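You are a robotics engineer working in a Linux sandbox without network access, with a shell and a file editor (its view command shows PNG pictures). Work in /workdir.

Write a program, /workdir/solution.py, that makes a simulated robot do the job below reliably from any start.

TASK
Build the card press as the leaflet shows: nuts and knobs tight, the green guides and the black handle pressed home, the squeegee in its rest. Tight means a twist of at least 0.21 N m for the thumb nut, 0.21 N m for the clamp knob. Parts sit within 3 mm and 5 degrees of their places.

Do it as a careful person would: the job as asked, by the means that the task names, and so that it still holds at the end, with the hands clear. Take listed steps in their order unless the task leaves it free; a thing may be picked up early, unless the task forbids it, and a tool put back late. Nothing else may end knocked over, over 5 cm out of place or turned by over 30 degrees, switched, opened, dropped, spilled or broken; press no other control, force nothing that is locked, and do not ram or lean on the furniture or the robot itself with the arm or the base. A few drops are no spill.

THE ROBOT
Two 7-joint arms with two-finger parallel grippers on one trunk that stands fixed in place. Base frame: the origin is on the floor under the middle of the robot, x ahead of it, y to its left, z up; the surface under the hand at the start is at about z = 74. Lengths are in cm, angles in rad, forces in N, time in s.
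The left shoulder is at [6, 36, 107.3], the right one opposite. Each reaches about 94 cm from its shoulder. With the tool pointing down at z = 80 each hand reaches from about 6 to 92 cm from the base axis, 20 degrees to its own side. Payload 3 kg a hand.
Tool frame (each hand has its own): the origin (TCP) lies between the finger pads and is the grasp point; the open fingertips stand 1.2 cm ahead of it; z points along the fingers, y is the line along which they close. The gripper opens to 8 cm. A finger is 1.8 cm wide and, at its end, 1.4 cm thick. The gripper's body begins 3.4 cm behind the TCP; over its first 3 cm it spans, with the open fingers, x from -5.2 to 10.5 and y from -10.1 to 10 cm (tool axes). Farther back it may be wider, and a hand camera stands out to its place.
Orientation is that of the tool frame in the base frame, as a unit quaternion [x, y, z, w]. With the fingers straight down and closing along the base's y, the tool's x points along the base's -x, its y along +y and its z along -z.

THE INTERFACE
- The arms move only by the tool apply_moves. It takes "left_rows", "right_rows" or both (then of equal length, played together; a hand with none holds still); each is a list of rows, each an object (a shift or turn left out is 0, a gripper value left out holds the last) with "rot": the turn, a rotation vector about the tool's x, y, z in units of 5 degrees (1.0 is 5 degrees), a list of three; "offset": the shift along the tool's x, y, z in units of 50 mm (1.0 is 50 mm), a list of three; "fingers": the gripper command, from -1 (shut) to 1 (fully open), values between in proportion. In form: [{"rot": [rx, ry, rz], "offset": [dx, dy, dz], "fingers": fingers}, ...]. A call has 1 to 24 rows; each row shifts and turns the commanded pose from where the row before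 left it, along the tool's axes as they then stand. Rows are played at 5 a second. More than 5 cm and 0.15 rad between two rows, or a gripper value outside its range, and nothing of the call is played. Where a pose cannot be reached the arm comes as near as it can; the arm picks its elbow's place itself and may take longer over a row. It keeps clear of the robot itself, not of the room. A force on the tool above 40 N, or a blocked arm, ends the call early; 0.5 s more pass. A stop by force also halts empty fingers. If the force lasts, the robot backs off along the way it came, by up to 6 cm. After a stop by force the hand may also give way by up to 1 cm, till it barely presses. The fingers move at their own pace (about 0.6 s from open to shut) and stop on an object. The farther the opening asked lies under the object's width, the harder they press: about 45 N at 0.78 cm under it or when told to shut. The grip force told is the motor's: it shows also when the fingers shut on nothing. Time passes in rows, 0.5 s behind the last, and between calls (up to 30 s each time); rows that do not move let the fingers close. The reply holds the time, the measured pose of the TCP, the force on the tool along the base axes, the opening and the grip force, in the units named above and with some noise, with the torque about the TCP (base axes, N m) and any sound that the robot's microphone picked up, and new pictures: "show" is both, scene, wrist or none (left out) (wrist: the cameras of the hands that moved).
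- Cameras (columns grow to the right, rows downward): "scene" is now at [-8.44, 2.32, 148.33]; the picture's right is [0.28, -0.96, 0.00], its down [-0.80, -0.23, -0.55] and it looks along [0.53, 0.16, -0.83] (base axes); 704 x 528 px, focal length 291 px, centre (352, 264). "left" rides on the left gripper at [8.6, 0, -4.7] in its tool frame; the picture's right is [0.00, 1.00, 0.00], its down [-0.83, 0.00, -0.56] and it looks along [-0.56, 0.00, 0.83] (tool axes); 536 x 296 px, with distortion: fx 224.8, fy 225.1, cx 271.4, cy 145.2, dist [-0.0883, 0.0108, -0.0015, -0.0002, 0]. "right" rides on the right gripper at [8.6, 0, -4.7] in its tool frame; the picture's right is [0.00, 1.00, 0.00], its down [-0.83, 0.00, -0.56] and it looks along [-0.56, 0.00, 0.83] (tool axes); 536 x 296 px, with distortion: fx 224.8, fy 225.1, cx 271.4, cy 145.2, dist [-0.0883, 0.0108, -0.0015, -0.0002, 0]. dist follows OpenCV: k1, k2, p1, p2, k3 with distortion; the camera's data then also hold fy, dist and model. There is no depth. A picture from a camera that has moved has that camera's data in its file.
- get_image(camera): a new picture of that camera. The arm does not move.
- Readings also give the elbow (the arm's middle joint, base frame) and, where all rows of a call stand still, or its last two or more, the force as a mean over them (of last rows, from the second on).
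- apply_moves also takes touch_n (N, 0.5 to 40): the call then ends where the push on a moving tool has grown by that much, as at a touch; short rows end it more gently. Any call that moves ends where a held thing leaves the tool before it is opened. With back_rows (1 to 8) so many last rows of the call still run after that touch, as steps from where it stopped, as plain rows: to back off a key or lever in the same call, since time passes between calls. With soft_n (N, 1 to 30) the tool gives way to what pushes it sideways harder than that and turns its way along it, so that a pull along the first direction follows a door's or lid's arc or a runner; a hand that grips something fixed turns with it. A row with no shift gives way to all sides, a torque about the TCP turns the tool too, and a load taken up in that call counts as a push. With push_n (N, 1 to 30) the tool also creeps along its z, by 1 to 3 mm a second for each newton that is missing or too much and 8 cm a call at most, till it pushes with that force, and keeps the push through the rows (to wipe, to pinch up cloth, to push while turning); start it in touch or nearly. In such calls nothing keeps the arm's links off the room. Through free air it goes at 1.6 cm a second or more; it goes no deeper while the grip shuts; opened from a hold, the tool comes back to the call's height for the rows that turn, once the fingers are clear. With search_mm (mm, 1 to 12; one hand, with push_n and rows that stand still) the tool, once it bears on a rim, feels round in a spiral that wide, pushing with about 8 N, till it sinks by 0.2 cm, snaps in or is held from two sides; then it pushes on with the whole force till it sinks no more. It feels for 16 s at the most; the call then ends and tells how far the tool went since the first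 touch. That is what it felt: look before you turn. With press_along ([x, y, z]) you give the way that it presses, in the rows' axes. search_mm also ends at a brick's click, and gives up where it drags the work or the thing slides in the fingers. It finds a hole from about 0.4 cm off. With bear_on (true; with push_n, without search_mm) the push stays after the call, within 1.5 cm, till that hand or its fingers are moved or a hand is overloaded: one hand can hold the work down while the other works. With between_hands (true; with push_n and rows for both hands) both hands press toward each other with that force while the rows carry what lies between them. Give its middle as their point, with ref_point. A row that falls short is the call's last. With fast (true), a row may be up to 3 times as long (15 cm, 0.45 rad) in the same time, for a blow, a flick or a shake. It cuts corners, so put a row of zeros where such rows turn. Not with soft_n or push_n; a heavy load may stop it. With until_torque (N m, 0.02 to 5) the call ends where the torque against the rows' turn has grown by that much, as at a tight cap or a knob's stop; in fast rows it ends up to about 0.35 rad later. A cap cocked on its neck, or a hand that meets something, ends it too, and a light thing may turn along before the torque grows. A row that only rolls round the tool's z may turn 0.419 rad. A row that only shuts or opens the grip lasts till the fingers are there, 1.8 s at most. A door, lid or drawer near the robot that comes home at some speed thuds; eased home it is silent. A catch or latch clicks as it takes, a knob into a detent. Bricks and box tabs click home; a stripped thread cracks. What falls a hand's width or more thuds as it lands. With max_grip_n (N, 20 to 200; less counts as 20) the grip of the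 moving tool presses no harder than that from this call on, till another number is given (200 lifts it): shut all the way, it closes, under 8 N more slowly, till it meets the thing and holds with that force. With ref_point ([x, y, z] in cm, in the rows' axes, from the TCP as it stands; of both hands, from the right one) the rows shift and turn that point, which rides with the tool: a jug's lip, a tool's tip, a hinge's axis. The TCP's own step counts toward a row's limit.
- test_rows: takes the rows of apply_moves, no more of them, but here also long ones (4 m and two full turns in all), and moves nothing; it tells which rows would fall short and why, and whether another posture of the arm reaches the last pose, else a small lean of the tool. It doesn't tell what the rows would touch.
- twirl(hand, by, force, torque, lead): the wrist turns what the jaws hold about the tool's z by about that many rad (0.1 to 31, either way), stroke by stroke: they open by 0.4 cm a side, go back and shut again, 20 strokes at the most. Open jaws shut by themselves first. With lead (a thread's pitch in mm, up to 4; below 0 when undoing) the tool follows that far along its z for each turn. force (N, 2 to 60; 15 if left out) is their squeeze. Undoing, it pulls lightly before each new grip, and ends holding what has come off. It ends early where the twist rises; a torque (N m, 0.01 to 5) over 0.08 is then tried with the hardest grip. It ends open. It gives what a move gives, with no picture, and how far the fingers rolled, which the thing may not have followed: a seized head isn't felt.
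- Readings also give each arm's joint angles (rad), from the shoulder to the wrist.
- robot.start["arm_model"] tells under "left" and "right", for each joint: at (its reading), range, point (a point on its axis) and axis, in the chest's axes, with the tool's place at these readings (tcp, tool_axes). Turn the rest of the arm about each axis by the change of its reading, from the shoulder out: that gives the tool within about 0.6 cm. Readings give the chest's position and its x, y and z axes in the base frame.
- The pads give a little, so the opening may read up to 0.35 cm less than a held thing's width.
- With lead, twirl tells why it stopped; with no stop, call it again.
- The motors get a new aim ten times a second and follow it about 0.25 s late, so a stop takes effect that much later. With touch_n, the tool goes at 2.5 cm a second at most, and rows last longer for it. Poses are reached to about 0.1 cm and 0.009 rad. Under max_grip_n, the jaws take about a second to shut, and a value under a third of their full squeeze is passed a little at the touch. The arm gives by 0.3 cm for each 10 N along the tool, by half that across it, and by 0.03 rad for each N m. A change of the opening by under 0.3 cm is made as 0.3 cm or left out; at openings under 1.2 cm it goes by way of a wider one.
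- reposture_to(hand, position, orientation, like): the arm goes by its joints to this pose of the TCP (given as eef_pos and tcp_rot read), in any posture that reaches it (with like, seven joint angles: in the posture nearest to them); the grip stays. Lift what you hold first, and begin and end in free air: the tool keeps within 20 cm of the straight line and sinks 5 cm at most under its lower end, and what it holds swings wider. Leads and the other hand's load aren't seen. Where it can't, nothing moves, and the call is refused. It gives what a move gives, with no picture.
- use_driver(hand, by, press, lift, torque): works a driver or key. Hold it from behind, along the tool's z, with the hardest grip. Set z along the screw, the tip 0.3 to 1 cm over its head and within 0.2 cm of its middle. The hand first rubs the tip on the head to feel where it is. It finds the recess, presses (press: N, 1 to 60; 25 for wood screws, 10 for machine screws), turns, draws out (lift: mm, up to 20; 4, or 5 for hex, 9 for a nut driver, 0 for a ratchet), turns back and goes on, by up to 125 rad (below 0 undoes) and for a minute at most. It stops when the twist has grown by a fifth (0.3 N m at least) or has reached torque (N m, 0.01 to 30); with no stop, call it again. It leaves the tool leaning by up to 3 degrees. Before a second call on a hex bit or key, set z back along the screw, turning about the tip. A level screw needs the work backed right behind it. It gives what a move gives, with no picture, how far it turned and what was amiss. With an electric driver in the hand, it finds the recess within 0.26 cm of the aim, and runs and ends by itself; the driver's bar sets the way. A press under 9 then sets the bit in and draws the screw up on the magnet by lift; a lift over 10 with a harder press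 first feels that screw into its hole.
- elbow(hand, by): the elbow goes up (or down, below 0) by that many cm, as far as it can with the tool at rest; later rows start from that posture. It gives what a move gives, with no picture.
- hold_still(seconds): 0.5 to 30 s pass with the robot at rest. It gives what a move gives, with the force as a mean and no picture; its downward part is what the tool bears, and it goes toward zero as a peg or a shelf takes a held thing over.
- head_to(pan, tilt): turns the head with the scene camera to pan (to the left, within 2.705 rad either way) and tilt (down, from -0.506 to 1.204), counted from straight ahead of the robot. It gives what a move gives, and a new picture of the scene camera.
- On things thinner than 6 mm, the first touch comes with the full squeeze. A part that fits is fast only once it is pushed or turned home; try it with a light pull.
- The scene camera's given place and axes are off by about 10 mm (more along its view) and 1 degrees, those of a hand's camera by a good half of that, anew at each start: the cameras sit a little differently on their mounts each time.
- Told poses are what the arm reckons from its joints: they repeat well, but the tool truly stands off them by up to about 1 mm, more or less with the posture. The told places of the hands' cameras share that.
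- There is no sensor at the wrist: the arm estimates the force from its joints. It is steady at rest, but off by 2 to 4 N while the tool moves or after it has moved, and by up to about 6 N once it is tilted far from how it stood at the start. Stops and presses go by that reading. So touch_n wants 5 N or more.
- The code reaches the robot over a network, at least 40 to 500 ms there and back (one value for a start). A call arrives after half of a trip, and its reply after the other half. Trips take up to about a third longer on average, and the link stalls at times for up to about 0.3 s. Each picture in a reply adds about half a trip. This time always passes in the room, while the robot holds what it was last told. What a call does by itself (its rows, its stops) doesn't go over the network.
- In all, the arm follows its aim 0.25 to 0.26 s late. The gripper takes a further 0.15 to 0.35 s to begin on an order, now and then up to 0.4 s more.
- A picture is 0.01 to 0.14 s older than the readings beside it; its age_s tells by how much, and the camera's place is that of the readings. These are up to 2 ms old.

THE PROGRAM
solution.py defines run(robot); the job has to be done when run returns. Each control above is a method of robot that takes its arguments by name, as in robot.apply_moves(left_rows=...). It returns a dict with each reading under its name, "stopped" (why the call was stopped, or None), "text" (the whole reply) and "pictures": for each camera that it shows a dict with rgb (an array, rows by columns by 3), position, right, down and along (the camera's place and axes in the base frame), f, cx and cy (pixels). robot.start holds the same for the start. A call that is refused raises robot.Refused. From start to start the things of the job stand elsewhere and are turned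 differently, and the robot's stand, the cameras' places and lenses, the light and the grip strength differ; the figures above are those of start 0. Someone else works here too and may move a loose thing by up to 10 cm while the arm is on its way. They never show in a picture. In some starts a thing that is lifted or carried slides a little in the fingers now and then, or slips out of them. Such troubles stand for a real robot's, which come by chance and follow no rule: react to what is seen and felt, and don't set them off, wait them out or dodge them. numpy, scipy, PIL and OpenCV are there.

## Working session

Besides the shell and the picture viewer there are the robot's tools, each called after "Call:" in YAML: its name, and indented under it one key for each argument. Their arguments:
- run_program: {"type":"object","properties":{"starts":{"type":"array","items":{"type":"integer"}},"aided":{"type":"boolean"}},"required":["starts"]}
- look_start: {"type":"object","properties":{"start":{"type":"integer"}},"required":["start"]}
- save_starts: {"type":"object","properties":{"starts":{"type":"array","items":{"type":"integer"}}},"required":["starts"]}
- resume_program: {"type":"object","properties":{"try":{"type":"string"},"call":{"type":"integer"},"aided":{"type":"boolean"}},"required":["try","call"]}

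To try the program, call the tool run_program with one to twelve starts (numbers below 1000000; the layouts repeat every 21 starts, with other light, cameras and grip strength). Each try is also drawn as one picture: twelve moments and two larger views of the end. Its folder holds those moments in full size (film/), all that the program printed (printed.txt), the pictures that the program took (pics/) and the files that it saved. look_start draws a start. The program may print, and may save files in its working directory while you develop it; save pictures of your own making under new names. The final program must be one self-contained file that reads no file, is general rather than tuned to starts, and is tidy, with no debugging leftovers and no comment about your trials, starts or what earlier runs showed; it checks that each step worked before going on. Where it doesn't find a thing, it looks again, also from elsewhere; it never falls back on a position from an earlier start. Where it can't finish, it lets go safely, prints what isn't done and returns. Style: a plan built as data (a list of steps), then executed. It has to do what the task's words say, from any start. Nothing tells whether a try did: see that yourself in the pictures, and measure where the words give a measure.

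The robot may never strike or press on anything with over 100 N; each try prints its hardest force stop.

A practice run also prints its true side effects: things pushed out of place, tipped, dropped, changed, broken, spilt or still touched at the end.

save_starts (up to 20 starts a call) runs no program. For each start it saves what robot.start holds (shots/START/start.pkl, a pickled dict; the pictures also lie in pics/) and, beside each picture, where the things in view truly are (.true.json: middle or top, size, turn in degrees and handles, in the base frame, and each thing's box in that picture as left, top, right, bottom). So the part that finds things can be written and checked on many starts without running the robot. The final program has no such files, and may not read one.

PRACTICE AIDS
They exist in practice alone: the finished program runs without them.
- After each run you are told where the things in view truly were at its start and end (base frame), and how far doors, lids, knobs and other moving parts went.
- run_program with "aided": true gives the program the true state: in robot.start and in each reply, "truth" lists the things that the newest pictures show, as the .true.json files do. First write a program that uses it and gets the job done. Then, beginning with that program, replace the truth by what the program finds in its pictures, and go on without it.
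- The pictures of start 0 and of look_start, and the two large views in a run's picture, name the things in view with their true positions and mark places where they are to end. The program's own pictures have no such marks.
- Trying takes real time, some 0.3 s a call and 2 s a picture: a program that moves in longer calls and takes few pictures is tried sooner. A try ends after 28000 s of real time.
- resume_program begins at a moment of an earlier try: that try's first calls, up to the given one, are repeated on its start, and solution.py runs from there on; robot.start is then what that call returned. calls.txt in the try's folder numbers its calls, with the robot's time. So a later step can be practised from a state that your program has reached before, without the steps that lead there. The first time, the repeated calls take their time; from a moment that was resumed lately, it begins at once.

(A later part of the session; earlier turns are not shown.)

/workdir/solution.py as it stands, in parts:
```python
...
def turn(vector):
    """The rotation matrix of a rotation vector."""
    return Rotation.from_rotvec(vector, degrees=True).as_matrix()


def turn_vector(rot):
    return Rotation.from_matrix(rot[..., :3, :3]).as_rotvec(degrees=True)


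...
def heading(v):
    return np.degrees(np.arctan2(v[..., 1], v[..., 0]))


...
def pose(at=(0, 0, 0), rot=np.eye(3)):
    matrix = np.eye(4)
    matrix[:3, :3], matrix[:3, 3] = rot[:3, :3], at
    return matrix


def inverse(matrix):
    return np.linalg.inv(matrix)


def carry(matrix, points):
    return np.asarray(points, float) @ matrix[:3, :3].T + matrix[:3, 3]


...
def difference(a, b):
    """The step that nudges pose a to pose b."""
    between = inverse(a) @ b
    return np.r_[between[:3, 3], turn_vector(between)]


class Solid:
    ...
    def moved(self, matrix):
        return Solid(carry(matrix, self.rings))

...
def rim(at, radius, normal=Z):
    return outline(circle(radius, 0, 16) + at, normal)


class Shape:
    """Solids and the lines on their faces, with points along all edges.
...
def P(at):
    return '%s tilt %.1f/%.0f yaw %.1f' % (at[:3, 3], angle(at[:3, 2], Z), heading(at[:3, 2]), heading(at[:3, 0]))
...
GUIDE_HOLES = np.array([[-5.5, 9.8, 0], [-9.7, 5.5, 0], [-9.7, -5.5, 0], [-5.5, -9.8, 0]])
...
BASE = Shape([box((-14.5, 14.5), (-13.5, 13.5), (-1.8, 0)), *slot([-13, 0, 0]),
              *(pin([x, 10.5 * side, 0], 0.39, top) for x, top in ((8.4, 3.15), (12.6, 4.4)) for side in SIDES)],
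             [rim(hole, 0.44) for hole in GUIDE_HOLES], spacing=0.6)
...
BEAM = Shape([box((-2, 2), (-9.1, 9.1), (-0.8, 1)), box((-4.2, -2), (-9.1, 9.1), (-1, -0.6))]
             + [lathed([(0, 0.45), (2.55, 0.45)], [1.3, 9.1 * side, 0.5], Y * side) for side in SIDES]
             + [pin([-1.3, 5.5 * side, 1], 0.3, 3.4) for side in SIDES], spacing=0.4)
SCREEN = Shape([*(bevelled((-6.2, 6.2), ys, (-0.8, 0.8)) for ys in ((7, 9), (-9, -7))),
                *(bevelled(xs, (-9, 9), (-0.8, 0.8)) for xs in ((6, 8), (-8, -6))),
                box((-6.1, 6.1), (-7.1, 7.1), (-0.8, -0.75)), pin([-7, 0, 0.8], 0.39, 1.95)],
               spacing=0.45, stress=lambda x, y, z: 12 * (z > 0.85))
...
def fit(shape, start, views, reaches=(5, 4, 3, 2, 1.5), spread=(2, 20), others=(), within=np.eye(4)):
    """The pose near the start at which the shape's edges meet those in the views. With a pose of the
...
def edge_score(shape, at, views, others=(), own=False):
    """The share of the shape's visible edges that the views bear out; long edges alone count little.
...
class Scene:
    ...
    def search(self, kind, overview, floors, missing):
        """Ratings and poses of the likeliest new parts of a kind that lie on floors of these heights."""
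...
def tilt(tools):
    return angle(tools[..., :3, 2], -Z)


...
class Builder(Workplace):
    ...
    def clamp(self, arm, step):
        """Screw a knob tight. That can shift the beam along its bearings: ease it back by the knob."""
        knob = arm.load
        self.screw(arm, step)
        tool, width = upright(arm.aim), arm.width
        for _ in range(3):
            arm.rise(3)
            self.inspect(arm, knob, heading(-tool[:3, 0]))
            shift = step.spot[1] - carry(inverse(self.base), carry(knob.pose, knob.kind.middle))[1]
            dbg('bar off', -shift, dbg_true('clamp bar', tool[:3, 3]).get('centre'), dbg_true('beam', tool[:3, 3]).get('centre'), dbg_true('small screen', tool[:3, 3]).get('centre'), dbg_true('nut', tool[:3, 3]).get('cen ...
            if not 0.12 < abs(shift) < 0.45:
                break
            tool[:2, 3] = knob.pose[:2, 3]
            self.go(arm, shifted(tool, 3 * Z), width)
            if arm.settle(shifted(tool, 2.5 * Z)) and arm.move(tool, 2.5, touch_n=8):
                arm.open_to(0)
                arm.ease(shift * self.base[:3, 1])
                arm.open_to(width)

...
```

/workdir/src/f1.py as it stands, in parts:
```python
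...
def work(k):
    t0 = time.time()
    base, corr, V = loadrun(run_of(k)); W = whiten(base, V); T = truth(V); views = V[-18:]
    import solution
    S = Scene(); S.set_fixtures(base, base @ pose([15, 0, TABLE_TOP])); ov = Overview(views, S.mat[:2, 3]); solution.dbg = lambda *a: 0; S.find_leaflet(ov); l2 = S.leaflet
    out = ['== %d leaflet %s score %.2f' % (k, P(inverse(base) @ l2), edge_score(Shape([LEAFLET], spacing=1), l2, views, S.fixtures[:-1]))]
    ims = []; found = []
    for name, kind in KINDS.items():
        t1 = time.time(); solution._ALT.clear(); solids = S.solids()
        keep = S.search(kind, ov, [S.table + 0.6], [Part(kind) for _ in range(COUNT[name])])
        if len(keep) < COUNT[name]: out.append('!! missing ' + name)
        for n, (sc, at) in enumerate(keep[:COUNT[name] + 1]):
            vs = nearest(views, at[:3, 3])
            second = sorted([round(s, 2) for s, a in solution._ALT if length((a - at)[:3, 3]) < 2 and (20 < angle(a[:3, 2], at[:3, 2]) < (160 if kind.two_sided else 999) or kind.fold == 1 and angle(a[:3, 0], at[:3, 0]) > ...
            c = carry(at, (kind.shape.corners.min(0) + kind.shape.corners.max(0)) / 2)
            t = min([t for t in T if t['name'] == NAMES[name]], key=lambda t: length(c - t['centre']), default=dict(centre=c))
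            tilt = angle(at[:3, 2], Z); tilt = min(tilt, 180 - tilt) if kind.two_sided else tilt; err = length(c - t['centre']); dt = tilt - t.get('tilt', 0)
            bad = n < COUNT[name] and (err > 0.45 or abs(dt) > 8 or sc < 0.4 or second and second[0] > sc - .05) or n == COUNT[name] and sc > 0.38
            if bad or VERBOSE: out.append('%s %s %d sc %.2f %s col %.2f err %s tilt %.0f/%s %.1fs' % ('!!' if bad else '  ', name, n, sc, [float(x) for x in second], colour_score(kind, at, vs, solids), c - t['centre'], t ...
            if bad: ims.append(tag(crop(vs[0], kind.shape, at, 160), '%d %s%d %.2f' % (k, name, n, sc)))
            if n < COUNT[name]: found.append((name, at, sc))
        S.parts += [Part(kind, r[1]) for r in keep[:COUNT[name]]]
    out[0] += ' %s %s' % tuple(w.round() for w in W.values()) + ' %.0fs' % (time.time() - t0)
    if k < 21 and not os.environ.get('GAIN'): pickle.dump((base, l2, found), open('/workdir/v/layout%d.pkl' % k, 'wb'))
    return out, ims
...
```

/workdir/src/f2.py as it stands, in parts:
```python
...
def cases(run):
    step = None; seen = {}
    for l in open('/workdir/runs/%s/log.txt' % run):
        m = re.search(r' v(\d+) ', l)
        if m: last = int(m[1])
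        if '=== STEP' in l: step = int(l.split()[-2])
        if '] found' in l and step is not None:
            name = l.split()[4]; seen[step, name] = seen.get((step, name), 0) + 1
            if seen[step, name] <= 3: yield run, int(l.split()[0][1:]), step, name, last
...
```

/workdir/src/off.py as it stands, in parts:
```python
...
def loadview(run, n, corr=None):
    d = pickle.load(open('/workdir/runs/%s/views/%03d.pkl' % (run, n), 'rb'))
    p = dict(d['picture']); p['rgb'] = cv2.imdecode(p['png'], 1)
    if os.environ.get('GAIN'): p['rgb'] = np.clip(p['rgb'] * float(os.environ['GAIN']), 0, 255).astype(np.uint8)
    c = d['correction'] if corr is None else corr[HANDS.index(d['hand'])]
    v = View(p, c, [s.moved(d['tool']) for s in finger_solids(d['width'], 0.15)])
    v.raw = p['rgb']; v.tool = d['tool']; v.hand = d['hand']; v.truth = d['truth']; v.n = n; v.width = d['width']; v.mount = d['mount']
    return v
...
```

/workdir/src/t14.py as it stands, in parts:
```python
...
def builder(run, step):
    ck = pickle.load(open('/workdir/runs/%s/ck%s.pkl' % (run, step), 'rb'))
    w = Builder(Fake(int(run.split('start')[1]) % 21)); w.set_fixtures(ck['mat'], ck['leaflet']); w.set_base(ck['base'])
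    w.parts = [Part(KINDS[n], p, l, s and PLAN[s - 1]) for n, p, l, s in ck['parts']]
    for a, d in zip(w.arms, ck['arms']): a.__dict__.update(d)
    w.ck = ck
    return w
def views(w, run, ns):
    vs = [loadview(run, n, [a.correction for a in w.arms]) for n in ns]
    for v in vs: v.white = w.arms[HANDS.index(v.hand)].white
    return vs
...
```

View /workdir/v/a.png

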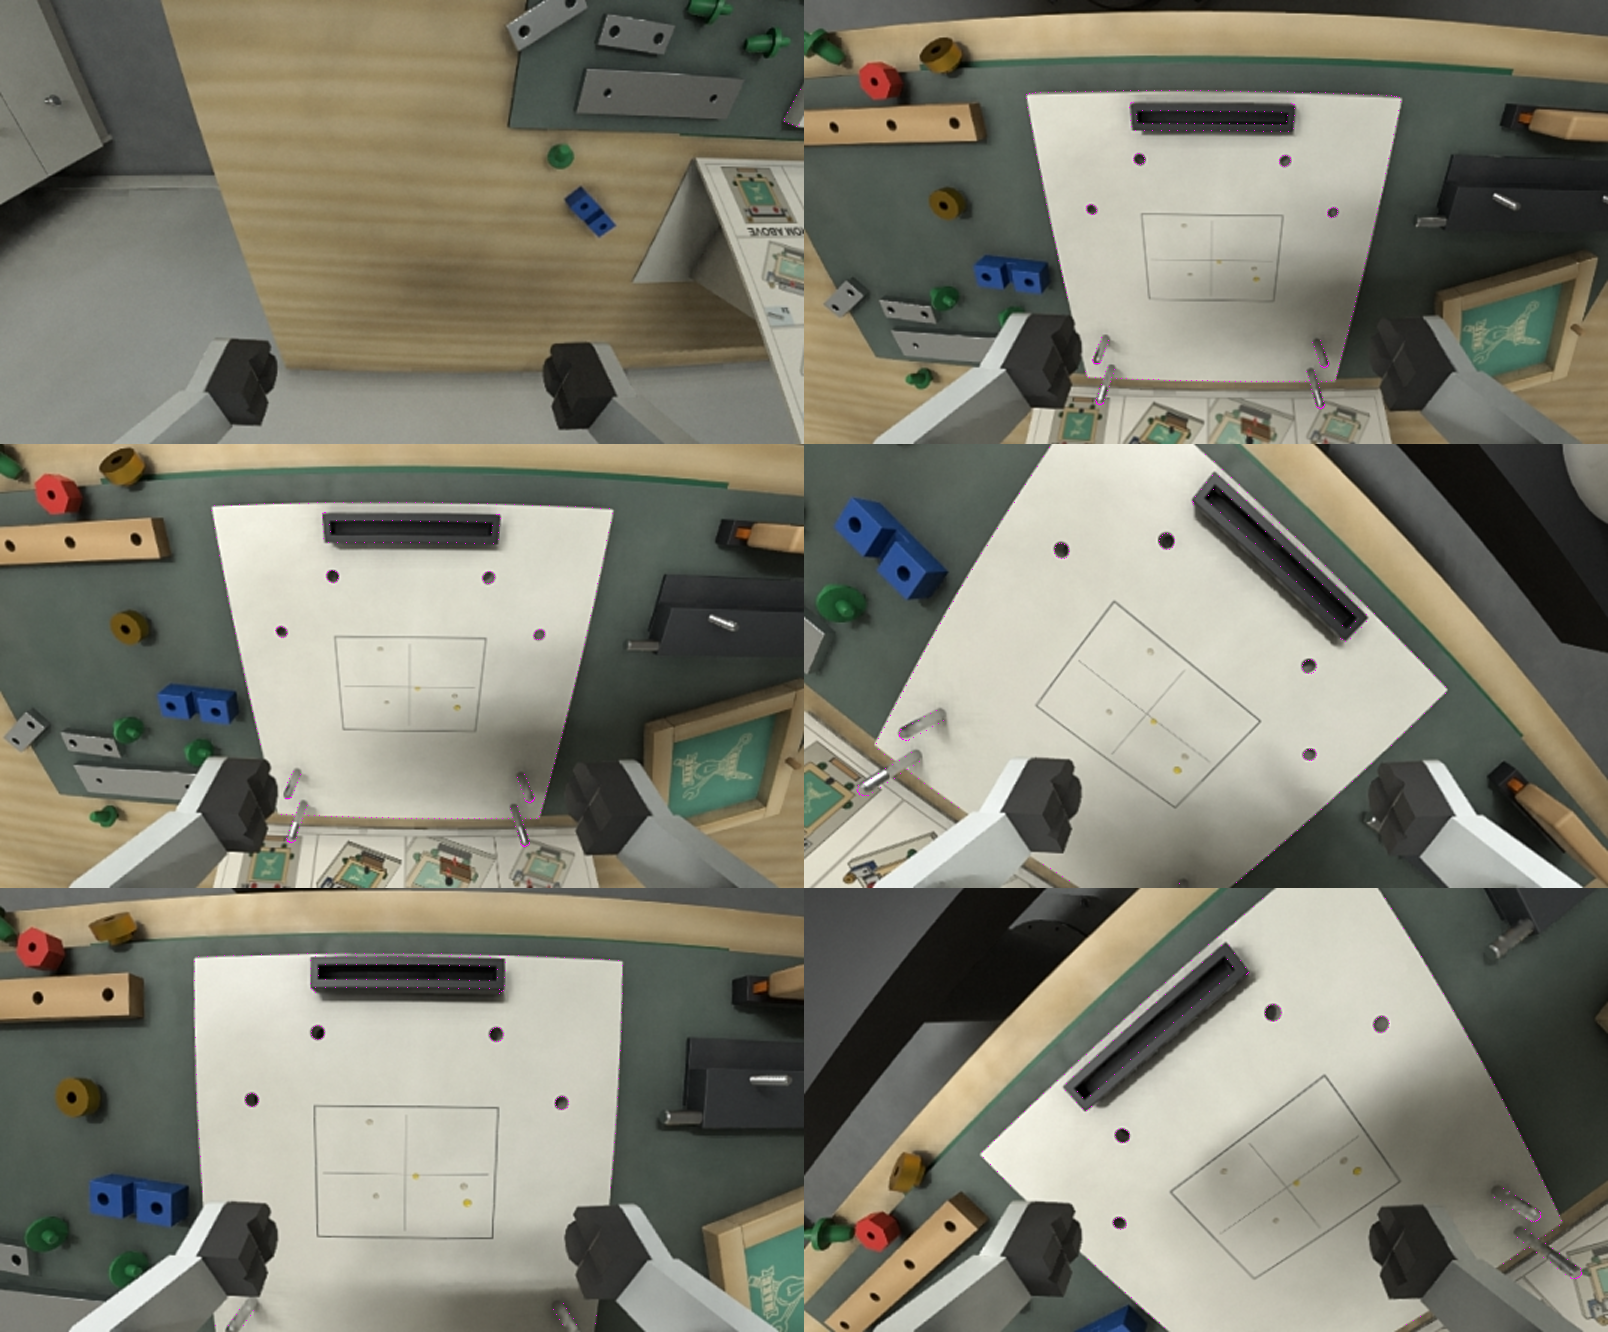

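```bash
cd /workdir/src; export OMP_NUM_THREADS=1 OPENBLAS_NUM_THREADS=1; cat > t32.py <<'E'
from t14 import *
import solution; solution.dbg = lambda *a: 0
run=sys.argv[1]
w=builder(run,2)
scr=[p.pose for p in w.parts if p.kind.name=='screen'][0]; print(P(scr))
J={}
for l in open('/workdir/runs/%s/log.txt'%run):
    m=re.search(r' v(\d+) \[.* (J\S+)',l)
    if m: J[int(m[1])]=m[2]
base=pose([43.4,23,76.9]); beam=pose([37.6,52,75.89])
T=[t for t in loadview(run,47).truth if t['name']=='small screen'][0]; print(T)
scr=pose([*T['centre'][:2],75.69],turn(Z*heading(scr[:3,0])))
ALL=Shape([s.moved(a) for sh,a in ((BASE,base),(BEAM,beam),(SCREEN,scr)) for s in sh.solids],[rim(carry(base,h),.44) for h in GUIDE_HOLES],spacing=.5)
for v in views(w,run,list(range(2,9))+list(range(24,33))+list(range(44,50))+[68,69,70]):
    if v.hand!='left': continue
    c=pose(v.tool[:3,3])
    f=fit(ALL,c,[v],(12,9,7,5,3,2,1.5,1.5),(2,20),within=inverse(c))
    true_tool=inverse(f)@v.tool
    print(v.n,v.tool[:3,3],'yaw %4.0f tilt %2.0f'%(heading(-v.tool[:3,0]),tilt(v.tool)),J[v.n],'score %.2f'%edge_score(ALL,f,[v]),'dpos',(true_tool-v.tool)[:3,3],'drot',turn_vector(inverse(f)),'cam',difference(v.pose,inverse(f)@v.pose))
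E
python3 t32.py 031_start346; python3 t32.py 020_start30 2>&1 | tail -22
```

```text
[53.44 55.89 75.69] tilt 0.0/136 yaw -71.8
{'name': 'small screen', 'centre': [53.5, 55.9, 76.3], 'size': [18.0, 16.0, 2.8], 'yaw': -162.0, 'tilt': 0, 'foot_top_z': [74.9, 77.7]}
2 [33.77 23.66 96.19] yaw   -0 tilt 10 J14/-30/9 score 0.72 dpos [-0.05  0.    0.01] drot [-0.23  0.21 -0.16] cam [ 0.05 -0.01 -0.05  0.21 -0.27  0.05]
3 [35.98 23.49 95.26] yaw   -0 tilt 10 J13/-24/9 score 0.77 dpos [-0.03 -0.01  0.01] drot [-0.17  0.18 -0.12] cam [ 0.02  0.   -0.04  0.18 -0.2   0.04]
4 [37.47 24.53 89.78] yaw   40 tilt 20 J8/-11/6 score 0.91 dpos [-0.06  0.11 -0.  ] drot [-0.37  0.14  0.09] cam [ 0.13  0.07 -0.02  0.35 -0.16 -0.14]
5 [40.86 23.58 90.31] yaw    0 tilt 30 J9/3/7 score 0.85 dpos [ 0.04 -0.06 -0.02] drot [ 0.05  0.44 -0.16] cam [-0.06  0.1  -0.01  0.45  0.04  0.17]
6 [36.55 22.66 88.85] yaw  -40 tilt 20 J14/-6/12 score 0.82 dpos [-0.07 -0.12 -0.01] drot [ 0.23  0.   -0.09] cam [-0.15  0.03  0.    0.15  0.15  0.13]
7 [36.97 20.1  88.37] yaw  -80 tilt 30 J19/-1/17 score 0.88 dpos [-0.2  -0.12 -0.02] drot [ 0.08 -0.18 -0.15] cam [-0.23  0.09  0.03  0.04  0.17  0.16]
8 [39.59 27.84 88.79] yaw -130 tilt 10 J21/-11/-10 score 0.91 dpos [-0.16 -0.06  0.06] drot [-0.02 -0.74  0.12] cam [-0.13  0.21  0.04  0.46  0.5   0.31]
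24 [28.52 65.72 94.39] yaw    0 tilt 20 J-28/-11/-20 score 0.76 dpos [ 0.26 -0.13  0.09] drot [ 0.19  0.32 -0.31] cam [-0.13  0.31 -0.05  0.32  0.1   0.35]
25 [44.53 65.55 94.41] yaw    0 tilt 20 J-21/8/-14 score 0.74 dpos [ 0.19 -0.11  0.1 ] drot [ 0.24  0.25 -0.16] cam [-0.13  0.24 -0.06  0.25  0.19  0.21]
26 [60.5  65.39 94.4 ] yaw    0 tilt 20 J-18/31/-10 score 0.84 dpos [ 0.21 -0.05  0.05] drot [ 0.2   0.26 -0.27] cam [-0.05  0.25 -0.01  0.26  0.13  0.31]
27 [60.33 49.4  94.39] yaw    0 tilt 20 J-8/21/-5 score 0.88 dpos [-0.11 -0.04  0.09] drot [ 0.06 -0.44 -0.21] cam [-0.03 -0.14 -0.09 -0.44  0.    0.22]
28 [44.39 49.54 94.39] yaw    0 tilt 20 J-10/-3/-7 score 0.75 dpos [ 0.12 -0.04 -0.  ] drot [-0.06  0.24 -0.17] cam [-0.02  0.15  0.02  0.25 -0.1   0.15]
29 [31.78 49.72 94.38] yaw    0 tilt 30 J-13/-16/-9 score 0.72 dpos [ 0.19 -0.09 -0.08] drot [-0.21  0.25 -0.34] cam [-0.04  0.22  0.08  0.26 -0.23  0.32]
30 [31.64 33.67 94.37] yaw    0 tilt 30 J1/-21/3 score 0.75 dpos [ 0.09 -0.05 -0.03] drot [-0.18  0.37 -0.27] cam [-0.    0.13  0.02  0.38 -0.2   0.25]
31 [44.22 33.54 94.44] yaw    0 tilt 20 J-0/-6/3 score 0.79 dpos [ 0.08 -0.05 -0.03] drot [-0.09  0.26 -0.15] cam [-0.03  0.11  0.04  0.26 -0.13  0.12]
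32 [53.66 33.34 92.8 ] yaw   -0 tilt  0 J-0/1/3 score 0.83 dpos [-0.02  0.    0.05] drot [-0.    0.01 -0.08] cam [ 0.01  0.01 -0.06  0.01 -0.05  0.06]
44 [54.02 33.53 84.4 ] yaw    1 tilt  0 J38/16/-33 score 0.71 dpos [-0.03  0.06  0.1 ] drot [ 0.08 -0.18  0.04] cam [ 0.05  0.01 -0.09 -0.18  0.08  0.02]
45 [53.82 34.19 85.43] yaw  -50 tilt  0 J27/12/-23 score 0.77 dpos [-0.07 -0.    0.12] drot [ 0.35 -0.39  0.06] cam [-0.11  0.03 -0.12  0.01  0.47  0.25]
46 [53.08 33.14 85.45] yaw   50 tilt  0 J45/14/-39 score 0.68 dpos [-0.07  0.1   0.09] drot [-0.37 -0.07 -0.05] cam [ 0.14  0.12 -0.07  0.24 -0.26 -0.13]
47 [34.51 54.26 92.16] yaw  -40 tilt 10 J0/-22/-33 score 0.73 dpos [ 0.16 -0.26  0.02] drot [ 0.08 -0.06 -0.25] cam [-0.08  0.27  0.11  0.01 -0.01  0.27]
48 [41.   55.25 91.52] yaw -140 tilt  0 J27/-16/-59 score 0.67 dpos [ 0.06 -0.25 -0.03] drot [-0.35 -0.57 -0.12] cam [0.2  0.11 0.08 0.21 0.46 0.46]
49 [37.45 52.34 80.69] yaw  -90 tilt  0 J23/10/-42 score 0.72 dpos [-0.15 -0.04  0.13] drot [ 0.7  -0.33  0.11] cam [-0.19  0.2  -0.13  0.7   0.34  0.09]
68 [34.59 54.36 92.2 ] yaw  -40 tilt 10 J10/-25/-44 score 0.74 dpos [ 0.14 -0.29 -0.02] drot [-0.02 -0.05 -0.27] cam [-0.11  0.25  0.15 -0.05 -0.1   0.25]
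69 [40.94 55.22 91.59] yaw -140 tilt  0 J25/-16/-57 score 0.68 dpos [ 0.04 -0.25 -0.02] drot [-0.33 -0.59 -0.13] cam [0.18 0.13 0.08 0.24 0.45 0.46]
70 [37.44 52.41 80.65] yaw  -90 tilt  0 J21/10/-41 score 0.72 dpos [-0.13 -0.09  0.14] drot [ 0.75 -0.35  0.17] cam [-0.18  0.25 -0.1   0.74  0.39  0.06]
2 [38.25 22.63 96.21] yaw    0 tilt 10 J14/-20/8 score 0.69 dpos [-0.1   0.04 -0.06] drot [ 0.04 -0.07 -0.05] cam [ 0.04 -0.13  0.02 -0.07  0.02  0.06]
3 [37.17 23.17 95.29] yaw    0 tilt 10 J14/-21/8 score 0.67 dpos [-0.13  0.03 -0.02] drot [ 0.07 -0.04 -0.05] cam [ 0.03 -0.13 -0.03 -0.04  0.04  0.07]
4 [36.95 22.74 89.87] yaw   40 tilt 10 J11/-15/11 score 0.78 dpos [-0.12  0.07 -0.02] drot [-0.01 -0.06  0.03] cam [ 0.13 -0.06 -0.01 -0.04 -0.03 -0.05]
5 [42.02 23.28 90.33] yaw    0 tilt 30 J9/4/7 score 0.78 dpos [-0.06 -0.01 -0.04] drot [ 0.16  0.25 -0.08] cam [-0.02 -0.02  0.02  0.26  0.15  0.09]
6 [36.06 23.62 88.94] yaw  -40 tilt 10 J13/-13/11 score 0.78 dpos [-0.1  -0.01 -0.  ] drot [0.16 0.08 0.04] cam [-0.09 -0.04 -0.04  0.17  0.08 -0.01]
7 [38.04 19.77 88.32] yaw  -80 tilt 30 J17/0/19 score 0.81 dpos [-0.12  0.05 -0.  ] drot [-0.01  0.03 -0.  ] cam [-0.1  -0.07 -0.   -0.   -0.03  0.  ]
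8 [40.81 27.56 88.74] yaw -130 tilt 10 J16/-9/-4 score 0.84 dpos [-0.09  0.01 -0.02] drot [ 0.18  0.19 -0.01] cam [-0.06  0.02  0.04  0.02 -0.19 -0.18]
24 [29.48 65.33 94.09] yaw    0 tilt 20 J-29/-10/-17 score 0.64 dpos [0.26 0.13 0.01] drot [-0.18  0.58 -0.37] cam [ 0.19  0.33  0.01  0.58 -0.27  0.31]
25 [45.42 65.33 94.12] yaw   -0 tilt 20 J-23/10/-11 score 0.67 dpos [0.02 0.08 0.02] drot [-0.01  0.21 -0.06] cam [ 0.08  0.05 -0.03  0.21 -0.02  0.05]
26 [61.43 65.34 94.05] yaw   -0 tilt 20 J-19/32/-7 score 0.78 dpos [ 0.04  0.09 -0.07] drot [-0.1   0.2  -0.15] cam [ 0.12  0.05  0.06  0.2  -0.14  0.12]
27 [61.41 49.39 94.02] yaw    0 tilt 20 J-10/23/-3 score 0.78 dpos [-0.12  0.08  0.01] drot [-0.15 -0.14 -0.19] cam [ 0.12 -0.14 -0.03 -0.14 -0.19  0.14]
28 [45.42 49.37 94.07] yaw    0 tilt 20 J-12/-1/-5 score 0.67 dpos [-0.03  0.07  0.04] drot [-0.01  0.17 -0.04] cam [ 0.07  0.   -0.06  0.17 -0.02  0.03]
29 [32.75 49.4  93.81] yaw   -0 tilt 30 J-14/-14/-7 score 0.60 dpos [0.1  0.07 0.06] drot [ 0.01  0.43 -0.16] cam [ 0.08  0.17 -0.09  0.44 -0.01  0.16]
30 [32.76 33.37 93.87] yaw   -0 tilt 30 J-3/-18/8 score 0.65 dpos [0.02 0.01 0.01] drot [ 0.09  0.33 -0.08] cam [ 0.01  0.07 -0.03  0.33  0.09  0.09]
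31 [45.46 33.34 94.04] yaw   -0 tilt 20 J-4/-3/8 score 0.73 dpos [-0.05  0.02 -0.02] drot [ 0.06  0.15 -0.08] cam [ 0.02 -0.03 -0.    0.15  0.04  0.09]
32 [54.82 33.42 92.92] yaw   -0 tilt  0 J-4/3/7 score 0.77 dpos [-0.12  0.02 -0.06] drot [ 0.03 -0.09 -0.1 ] cam [ 0.03 -0.15 -0.01 -0.09 -0.04  0.1 ]
44 [53.98 33.47 84.4 ] yaw   -0 tilt  0 J-3/13/6 score 0.58 dpos [-0.1   0.04 -0.09] drot [-0.01 -0.16  0.  ] cam [ 0.04 -0.16  0.03 -0.16 -0.01 -0.01]
45 [54.55 33.48 85.48] yaw  -50 tilt  0 J-14/13/16 score 0.76 dpos [-0.15  0.03 -0.04] drot [ 0.01 -0.05  0.01] cam [-0.1  -0.12 -0.04 -0.03  0.05  0.01]
46 [53.96 33.93 85.48] yaw   50 tilt  0 J1/12/1 score 0.63 dpos [-0.18  0.03 -0.02] drot [-0.09 -0.28 -0.12] cam [ 0.19 -0.1  -0.03 -0.11 -0.3  -0.05]
47 [35.49 53.37 91.96] yaw  -40 tilt 10 J-14/-18/-15 score 0.65 dpos [-0.01  0.02  0.03] drot [ 0.04  0.24 -0.06] cam [ 0.03  0.02 -0.05  0.21 -0.14  0.  ]
48 [40.02 54.45 91.48] yaw -140 tilt  0 J6/-13/-37 score 0.64 dpos [0.11 0.05 0.07] drot [ 0.14  0.37 -0.1 ] cam [ 0.08 -0.09 -0.11 -0.19 -0.34 -0.11]
49 [37.62 51.98 80.73] yaw  -90 tilt  0 J5/8/-27 score 0.67 dpos [-0.03  0.08  0.01] drot [ 0.12  0.38 -0.03] cam [-0.   -0.05 -0.06  0.11 -0.33 -0.19]
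```

```bash
cd /workdir/src && ls && cat h_skill.py
```

```text
a_geom.py
b_model.py
b_model2.py
build.sh
c_view.py
cal0.npy
cal0.py
cal1.npy
cal1.py
d_find.py
dev_pre.py
e_arm.py
ed.py
endoff.py
explib.py
f1.py
f2.py
f_world.py
final.sh
g_plan.py
h_skill.py
k_run.py
l1.py
l2.py
l3.py
l4.py
lg.sh
m1.py
m2.py
meas.py
meas2.py
meas3.py
mont.py
off.py
p1.py
p2.py
prog.py
r1.py
r2.py
res.py
sb.sh
st.py
t.py
t1.py
t10.py
t11.py
t12.py
t13.py
t14.py
t15.py
t16.py
t17.py
t18.py
t19.py
t2.py
t20.py
t21.py
t22.py
t23.py
t24.py
t3.py
t30.py
t31.py
t32.py
t4.py
t5.py
t6.py
t7.py
t8.py
t9.py
tr.py
vf.py
vt.py
vv.py
x_data.py
x_drag.py
x_e1.py
x_inj.py
x_opt.py
x_run.py


# ---------------------------------------------------------------- handling parts

TWIST = 0.38


@dataclass
class Step:
    """A part and its place on the base. way: how far above that place it first meets what takes it;
    finish: what makes it fast; on: the earlier part that takes it; pitch: that of its thread, in mm."""
    name: str
    spot: tuple
    way: float
    finish: str = "lay"
    on: str = None
    yaw: float = 0
    pitch: float = 0

    @property
    def place(self):
        return pose(self.spot, turn(Z * self.yaw))


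def upright(at):
    return pose(at[:3, 3], swing(at[:3, 2], np.sign(at[2, 2]) * Z) @ at[:3, :3])


def nearest_alike(kind, at, other):
    """Of the poses in which a part looks as at this one, the nearest to the other."""
    if kind.fold > 12:
        return pose(at[:3, 3], swing(other[:3, 2], at[:3, 2]) @ other[:3, :3])
    return min(at @ kind.symmetries, key=lambda alike: length(difference(other, alike)[3:]))


class Builder(Workplace):
    """Carries out the steps of the plan."""

    def prepare(self, plan):
        self.parts = [Part(KINDS[step.name]) for step in plan]
        self.find_base()
        self.calibrate()
        overview = self.overview(self.first_survey)
        self.find_leaflet(overview)
        self.take_stock(overview, self.table + ANY_FLOOR[:1])
        for _ in range(2):
            self.look_again(self.parts)

    def carrier(self, step):
        return next((part for part in self.parts if part.kind.name == step.on and part.seated), None)

    def goal(self, step):
        """The place of a step's part, with the play of the part that takes it."""
        carrier = self.carrier(step)
        return (carrier.pose @ inverse(carrier.seated.place) if carrier else self.base) @ step.place

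    def miss(self, part, step):
        """How far a part is off its place: sideways, upward, leaning and turned."""
        goal = self.base @ step.place
        off = difference(goal, nearest_alike(part.kind, part.pose, goal))
        dbg('miss', step.name, off, dbg_true(step.name, goal[:3, 3]).get('centre'))
        return length(off[:2]), off[2], length(off[3:5]), 0 if part.kind.axial else abs(off[5])

    def drag(self, part, heights):
        cost, arm, tool, shift = best_drag(self.arms, part, heights)
        part.drags += (shift,)
        if cost < np.inf:
            self.go(arm, shifted(tool, 2 * Z), 0)
            arm.move(shifted(tool, -0.5 * Z), 0.7, touch_n=5)
            arm.move(shifted(arm.aim, shift - 0.25 * Z), 1.5, touch_n=18)
            part.pose = shifted(part.pose, 0.55 * shift)

    def grasp(self, part, handling, fumbled=False):
        """Measure a loose part and shut the fingers on it. Gives the arm, and whether the grasp is exact.
        A part is dragged instead if no grasp has room, or if rough ones have not made it lie better."""
        kind, heights = part.kind, self.heights(part)
        cost, arm, tool, width = handling.first_grasp(part.pose, heights)
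        if cost == np.inf:
            arm, tool = self.nearer_arm(part.pose[:3, 3]), pose(rot=DOWN)
        views = self.look_around(arm, part, heading(-tool[:3, 0]))
        self.measure(part, views)
        cost, arm, tool, width = handling.first_grasp(part.pose, heights)
        exact = cost < np.inf
        if not exact:
            cost, arm, tool, width = rough_grasp(self.arms, kind, part.pose, heights)
            if cost == np.inf or fumbled:
                self.drag(part, heights)
                raise Setback(f"the fingers could not get at the {kind.name}")
        self.go(arm, shifted(tool, 3.2 * way_up(tool)), opening(tool, width, heights))
        before, view = part.pose, arm.look()
        self.measure(part, views + [view])
        part.pose = nearest_alike(kind, part.pose, before)
        change, score = difference(before, part.pose), rating(kind, part.pose, [view], self.solids(part))
        dbg('follow', change)
        if length(change[:3]) > 0.4 or length(change[3:]) > 8 or score < 0.18:
            raise Setback(f"the {kind.name} does not lie as it seemed to")
        tool = part.pose @ inverse(before) @ tool
        freely = arm.settle(shifted(tool, 2.5 * way_up(tool))) and arm.move(tool, 2.5, touch_n=8)
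        if not freely and length((arm.pose - tool)[:3, 3]) > 0.15:
            arm.shunned.append(tool)
            raise Setback(f"the fingers met something on the way to the {kind.name}")
        arm.grip = inverse(arm.pose) @ part.pose
        arm.open_to(0, max_grip_n=200)
        arm.load, arm.source, part.pose = part, part.pose, None
        return arm, exact

    def check_grip(self, arm):
        """See how the held part sits in the fingers. Gives the view, or None if that does not show it."""
        kind, view = arm.load.kind, arm.look()
        if arm.width < 0.3:
            raise Setback(f"the {kind.name} is not in the fingers")
        fits = [fit(kind.shape, arm.pose, [view], (5, 4, 3, 2, 1.5), (0.1, 0.1, 0.01, 0.7, 0.7, 0.7), within=arm.grip)]
        fits += [fit(kind.shape, shifted(arm.pose, -slid * Z), [view], (9, 6, 4, 3, 2, 1.5), (0.5, 0.1, 0.5, 3, 10, 3),
                     within=arm.grip) for slid in (0, 0.5)]
        scores = [edge_score(kind.shape, at, [view]) for at in fits]
        best = np.argmax(np.add(scores, [0.15, 0, 0]))
        dbg_grip(arm, fits[best], scores[best], view, np.array(scores))
        if scores[best] < 0.33:
            return None
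        arm.grip = inverse(arm.pose) @ fits[best]
        view.hand_solids += [solid.moved(fits[best]) for solid in kind.shape.solids]
        return view

    def set_down(self, arm, lying):
        part = arm.load
        self.go(arm, shifted(lying @ inverse(arm.grip), 3 * Z))
        self.check_grip(arm)
        arm.move(shifted(lying @ inverse(arm.grip), 0.03 * Z), 2.5, touch_n=7)
        arm.let_go()
        part.pose = self.settled(part.kind, part.pose)
        arm.rise(3)

    def insert(self, arm, tool, step):
        """Bring the held part over its place, take aim again, and lower it as far as it goes."""
        carrier, within = self.carrier(step), inverse(self.goal(step)) @ tool @ arm.grip
        self.go(arm, shifted(tool, (step.way + 1.2) * Z))
        view = self.check_grip(arm)
        if not view:
            raise Setback(f"the {step.name} has shifted in the fingers")
        self.track_base([view])
        if carrier:
            shape, others = carrier.kind.shape, self.solids(carrier)
            seen = fit(shape, carrier.pose, [view], (4, 3, 2, 1.5), (0.1, 0.1, 0.005, 1e-3, 1e-3, 0.2), others)
            dbg('carrier', difference(carrier.pose, seen), edge_score(shape, seen, [view], others))
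            if edge_score(shape, seen, [view], others) > 0.55:
                carrier.pose = seen
        tool = self.goal(step) @ within @ inverse(arm.grip)
        entered = tool[2, 3] + {"lay": 0.3, "press": 0.5, "screw": 1, "clamp": 1}[step.finish]
        arm.settle(shifted(tool, (step.way + 0.3) * Z))
        arm.move(tool, 1.2, touch_n=9)
        dbg('inserted', difference(tool @ arm.grip, arm.pose @ arm.grip))
        if arm.pose[2, 3] > entered:
            arm.play([arm.aim] * 5, push_n=10, search_mm=3, press_along=(-arm.aim[2, :3]).tolist())
            dbg('searched', difference(tool @ arm.grip, arm.pose @ arm.grip))
            if step.finish == "lay":
                arm.move(tool, 1.2, touch_n=9)
        if arm.pose[2, 3] > entered or arm.width < 0.3:
            raise Setback(f"the {step.name} does not go in")

    def lay(self, arm, step):
        arm.let_go()

    def press(self, arm, step):
        """Push the part with the shut fingertips till it snaps home."""
        part, snaps = arm.load, arm.snaps
        arm.let_go()
        part.pose[2, 3] = self.goal(step)[2, 3]
        top = pose(part.pose[:3, 3] + Z * (part.kind.shape.corners[:, 2].max() + 1.2), upright(arm.aim))
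        self.go(arm, shifted(top, 1.2 * Z))
        arm.open_to(0)
        for force in (29, 34):
            arm.move(shifted(top, 0.7 * Z), 2)
            arm.move(shifted(top, -1.8 * Z), 0.6, touch_n=force)
            dbg('pressed', arm.pose[2, 3] - top[2, 3], arm.snaps - snaps)
            if arm.snaps > snaps:
                break

    def screw(self, arm, step):
        """Run a nut down its stud till it takes the twist asked."""
        part, seat = arm.load, self.goal(step)[2, 3]
        part.pose, arm.load = arm.pose @ arm.grip, None
        part.pose[2, 3] = seat
        arm.call("twirl", by=12, torque=TWIST, lead=step.pitch)
        for _ in range(7):
            if arm.stopped:
                break
            arm.move(upright(shifted(arm.aim, (seat + 0.85 - arm.aim[2, 3]) * Z)))
            arm.call("twirl", by=31, torque=TWIST, lead=0.1)
        slipped = re.search(r"at about ([\d.]+) N m", arm.stopped)
        if not ("torque asked" in arm.stopped or slipped and float(slipped[1]) > 0.75 * TWIST):
            raise Setback(f"the {step.name} is not tight")

    def clamp(self, arm, step):
        """Screw a knob tight. That can shift the beam along its bearings: ease it back by the knob."""
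        knob = arm.load
        self.screw(arm, step)
        tool, width = upright(arm.aim), arm.width
        for _ in range(3):
            arm.rise(3)
            self.inspect(arm, knob, heading(-tool[:3, 0]))
            shift = step.spot[1] - carry(inverse(self.base), carry(knob.pose, knob.kind.middle))[1]
            dbg('bar off', -shift, dbg_true('clamp bar', tool[:3, 3]).get('centre'), dbg_true('beam', tool[:3, 3]).get('centre'), dbg_true('small screen', tool[:3, 3]).get('centre'), dbg_true('nut', tool[:3, 3]).get('centre'), dbg_true('knob', tool[:3, 3]).get('yaw'))
            if not 0.12 < abs(shift) < 0.45:
                break
            tool[:2, 3] = knob.pose[:2, 3]
            self.go(arm, shifted(tool, 3 * Z), width)
            if arm.settle(shifted(tool, 2.5 * Z)) and arm.move(tool, 2.5, touch_n=8):
                arm.open_to(0)
                arm.ease(shift * self.base[:3, 1])
                arm.open_to(width)

    def bring(self, part, step):
        """Put a part into its place, turning it over or changing hands as needed. Gives the arm."""
        handling = Handling(self, part.kind, self.goal(step), self.heights(part))
        fumbles = 0
        for _ in range(6):
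            aside, above, lean, _ = self.miss(part, step)
            arm, exact = self.grasp(part, handling, fumbles > 1)
            fumbles += not exact
            if step.finish != "lay" and aside < 0.8 and above < step.way - 0.4 and lean < 12:
                return arm
            arm.rise(3)
            known = exact and self.check_grip(arm)
            tool = handling.goal_tool(arm) if known else None
            if tool is not None:
                self.insert(arm, tool, step)
                return arm
            self.set_down(arm, handling.resting_place(arm, aside=not known))
        raise Setback(f"the {step.name} would not turn the right way up")

    def choose(self, step):
        """The part for a step: one that lies on the base already, or else the handiest."""
        kind = KINDS[step.name]
        loose = [part for part in self.parts if part.kind is kind and not part.seated]
        if all(part.pose is None for part in loose) and not self.look_again(loose[:1]):
            raise Setback(f"a {kind.name} is not to be seen")
        handling = Handling(self, kind, self.goal(step), self.heights())
        return min((part for part in loose if part.pose is not None),
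                   key=lambda part: (not self.over_base(part.pose[:3, 3], 0.5),
                                     handling.first_grasp(part.pose, self.heights(part))[0]))

    def clear_base(self, but):
        """Take loose parts that have come to lie on the base off it."""
        for part in self.parts:
            if part is not but and not part.seated and part.pose is not None and self.over_base(part.pose[:3, 3], 0.5):
                handling = Handling(self, part.kind, self.base @ part.kind.rests[0], self.ground)
                arm, _ = self.grasp(part, handling)
                arm.rise(3)
                self.set_down(arm, handling.resting_place(arm, aside=True))

    def inspect(self, arm, part, yaw):
        views = self.look_around(arm, part, yaw)
        self.track_base(views)
        self.measure(part, views)

    def sits(self, arm, part, step, yaw):
        self.inspect(arm, part, yaw)
        aside, above, lean, turned = self.miss(part, step)
        dbg('RESULT', step.name, np.array([aside, above, lean, turned]))
        allowed = 0.24 if step.finish == "lay" and part.placings < 3 else 0.38
        return aside < allowed and abs(above) < 0.3 and max(lean, turned) < 4.5

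    def build(self, step):
        part = self.choose(step)
        self.clear_base(but=part)
        arm = self.bring(part, step)
        getattr(self, step.finish)(arm, step)
        part.placings += 1
        arm.rise(3)
        yaw = heading(-arm.aim[:3, 0])
        if not (self.sits(arm, part, step, yaw) or self.sits(arm, part, step, yaw + 120)):
            raise Setback(f"the {step.name} does not sit in its place")
        goal = self.goal(step)
        part.pose, part.seated = upright(nearest_alike(part.kind, part.pose, goal)), step
        part.pose[2, 3] = goal[2, 3]

    def free_hands(self):
        """Lift the hands clear, and put what they still hold back where it was."""
        for arm in self.arms:
            if arm.load:
                arm.look()
                if arm.width < 0.3:
                    arm.load = None
            if arm.aim[2, 3] < self.table + 12:
                arm.rise(3)
            if arm.load:
                self.set_down(arm, arm.source)

    def recover(self):
        self.free_hands()
        self.review()
```

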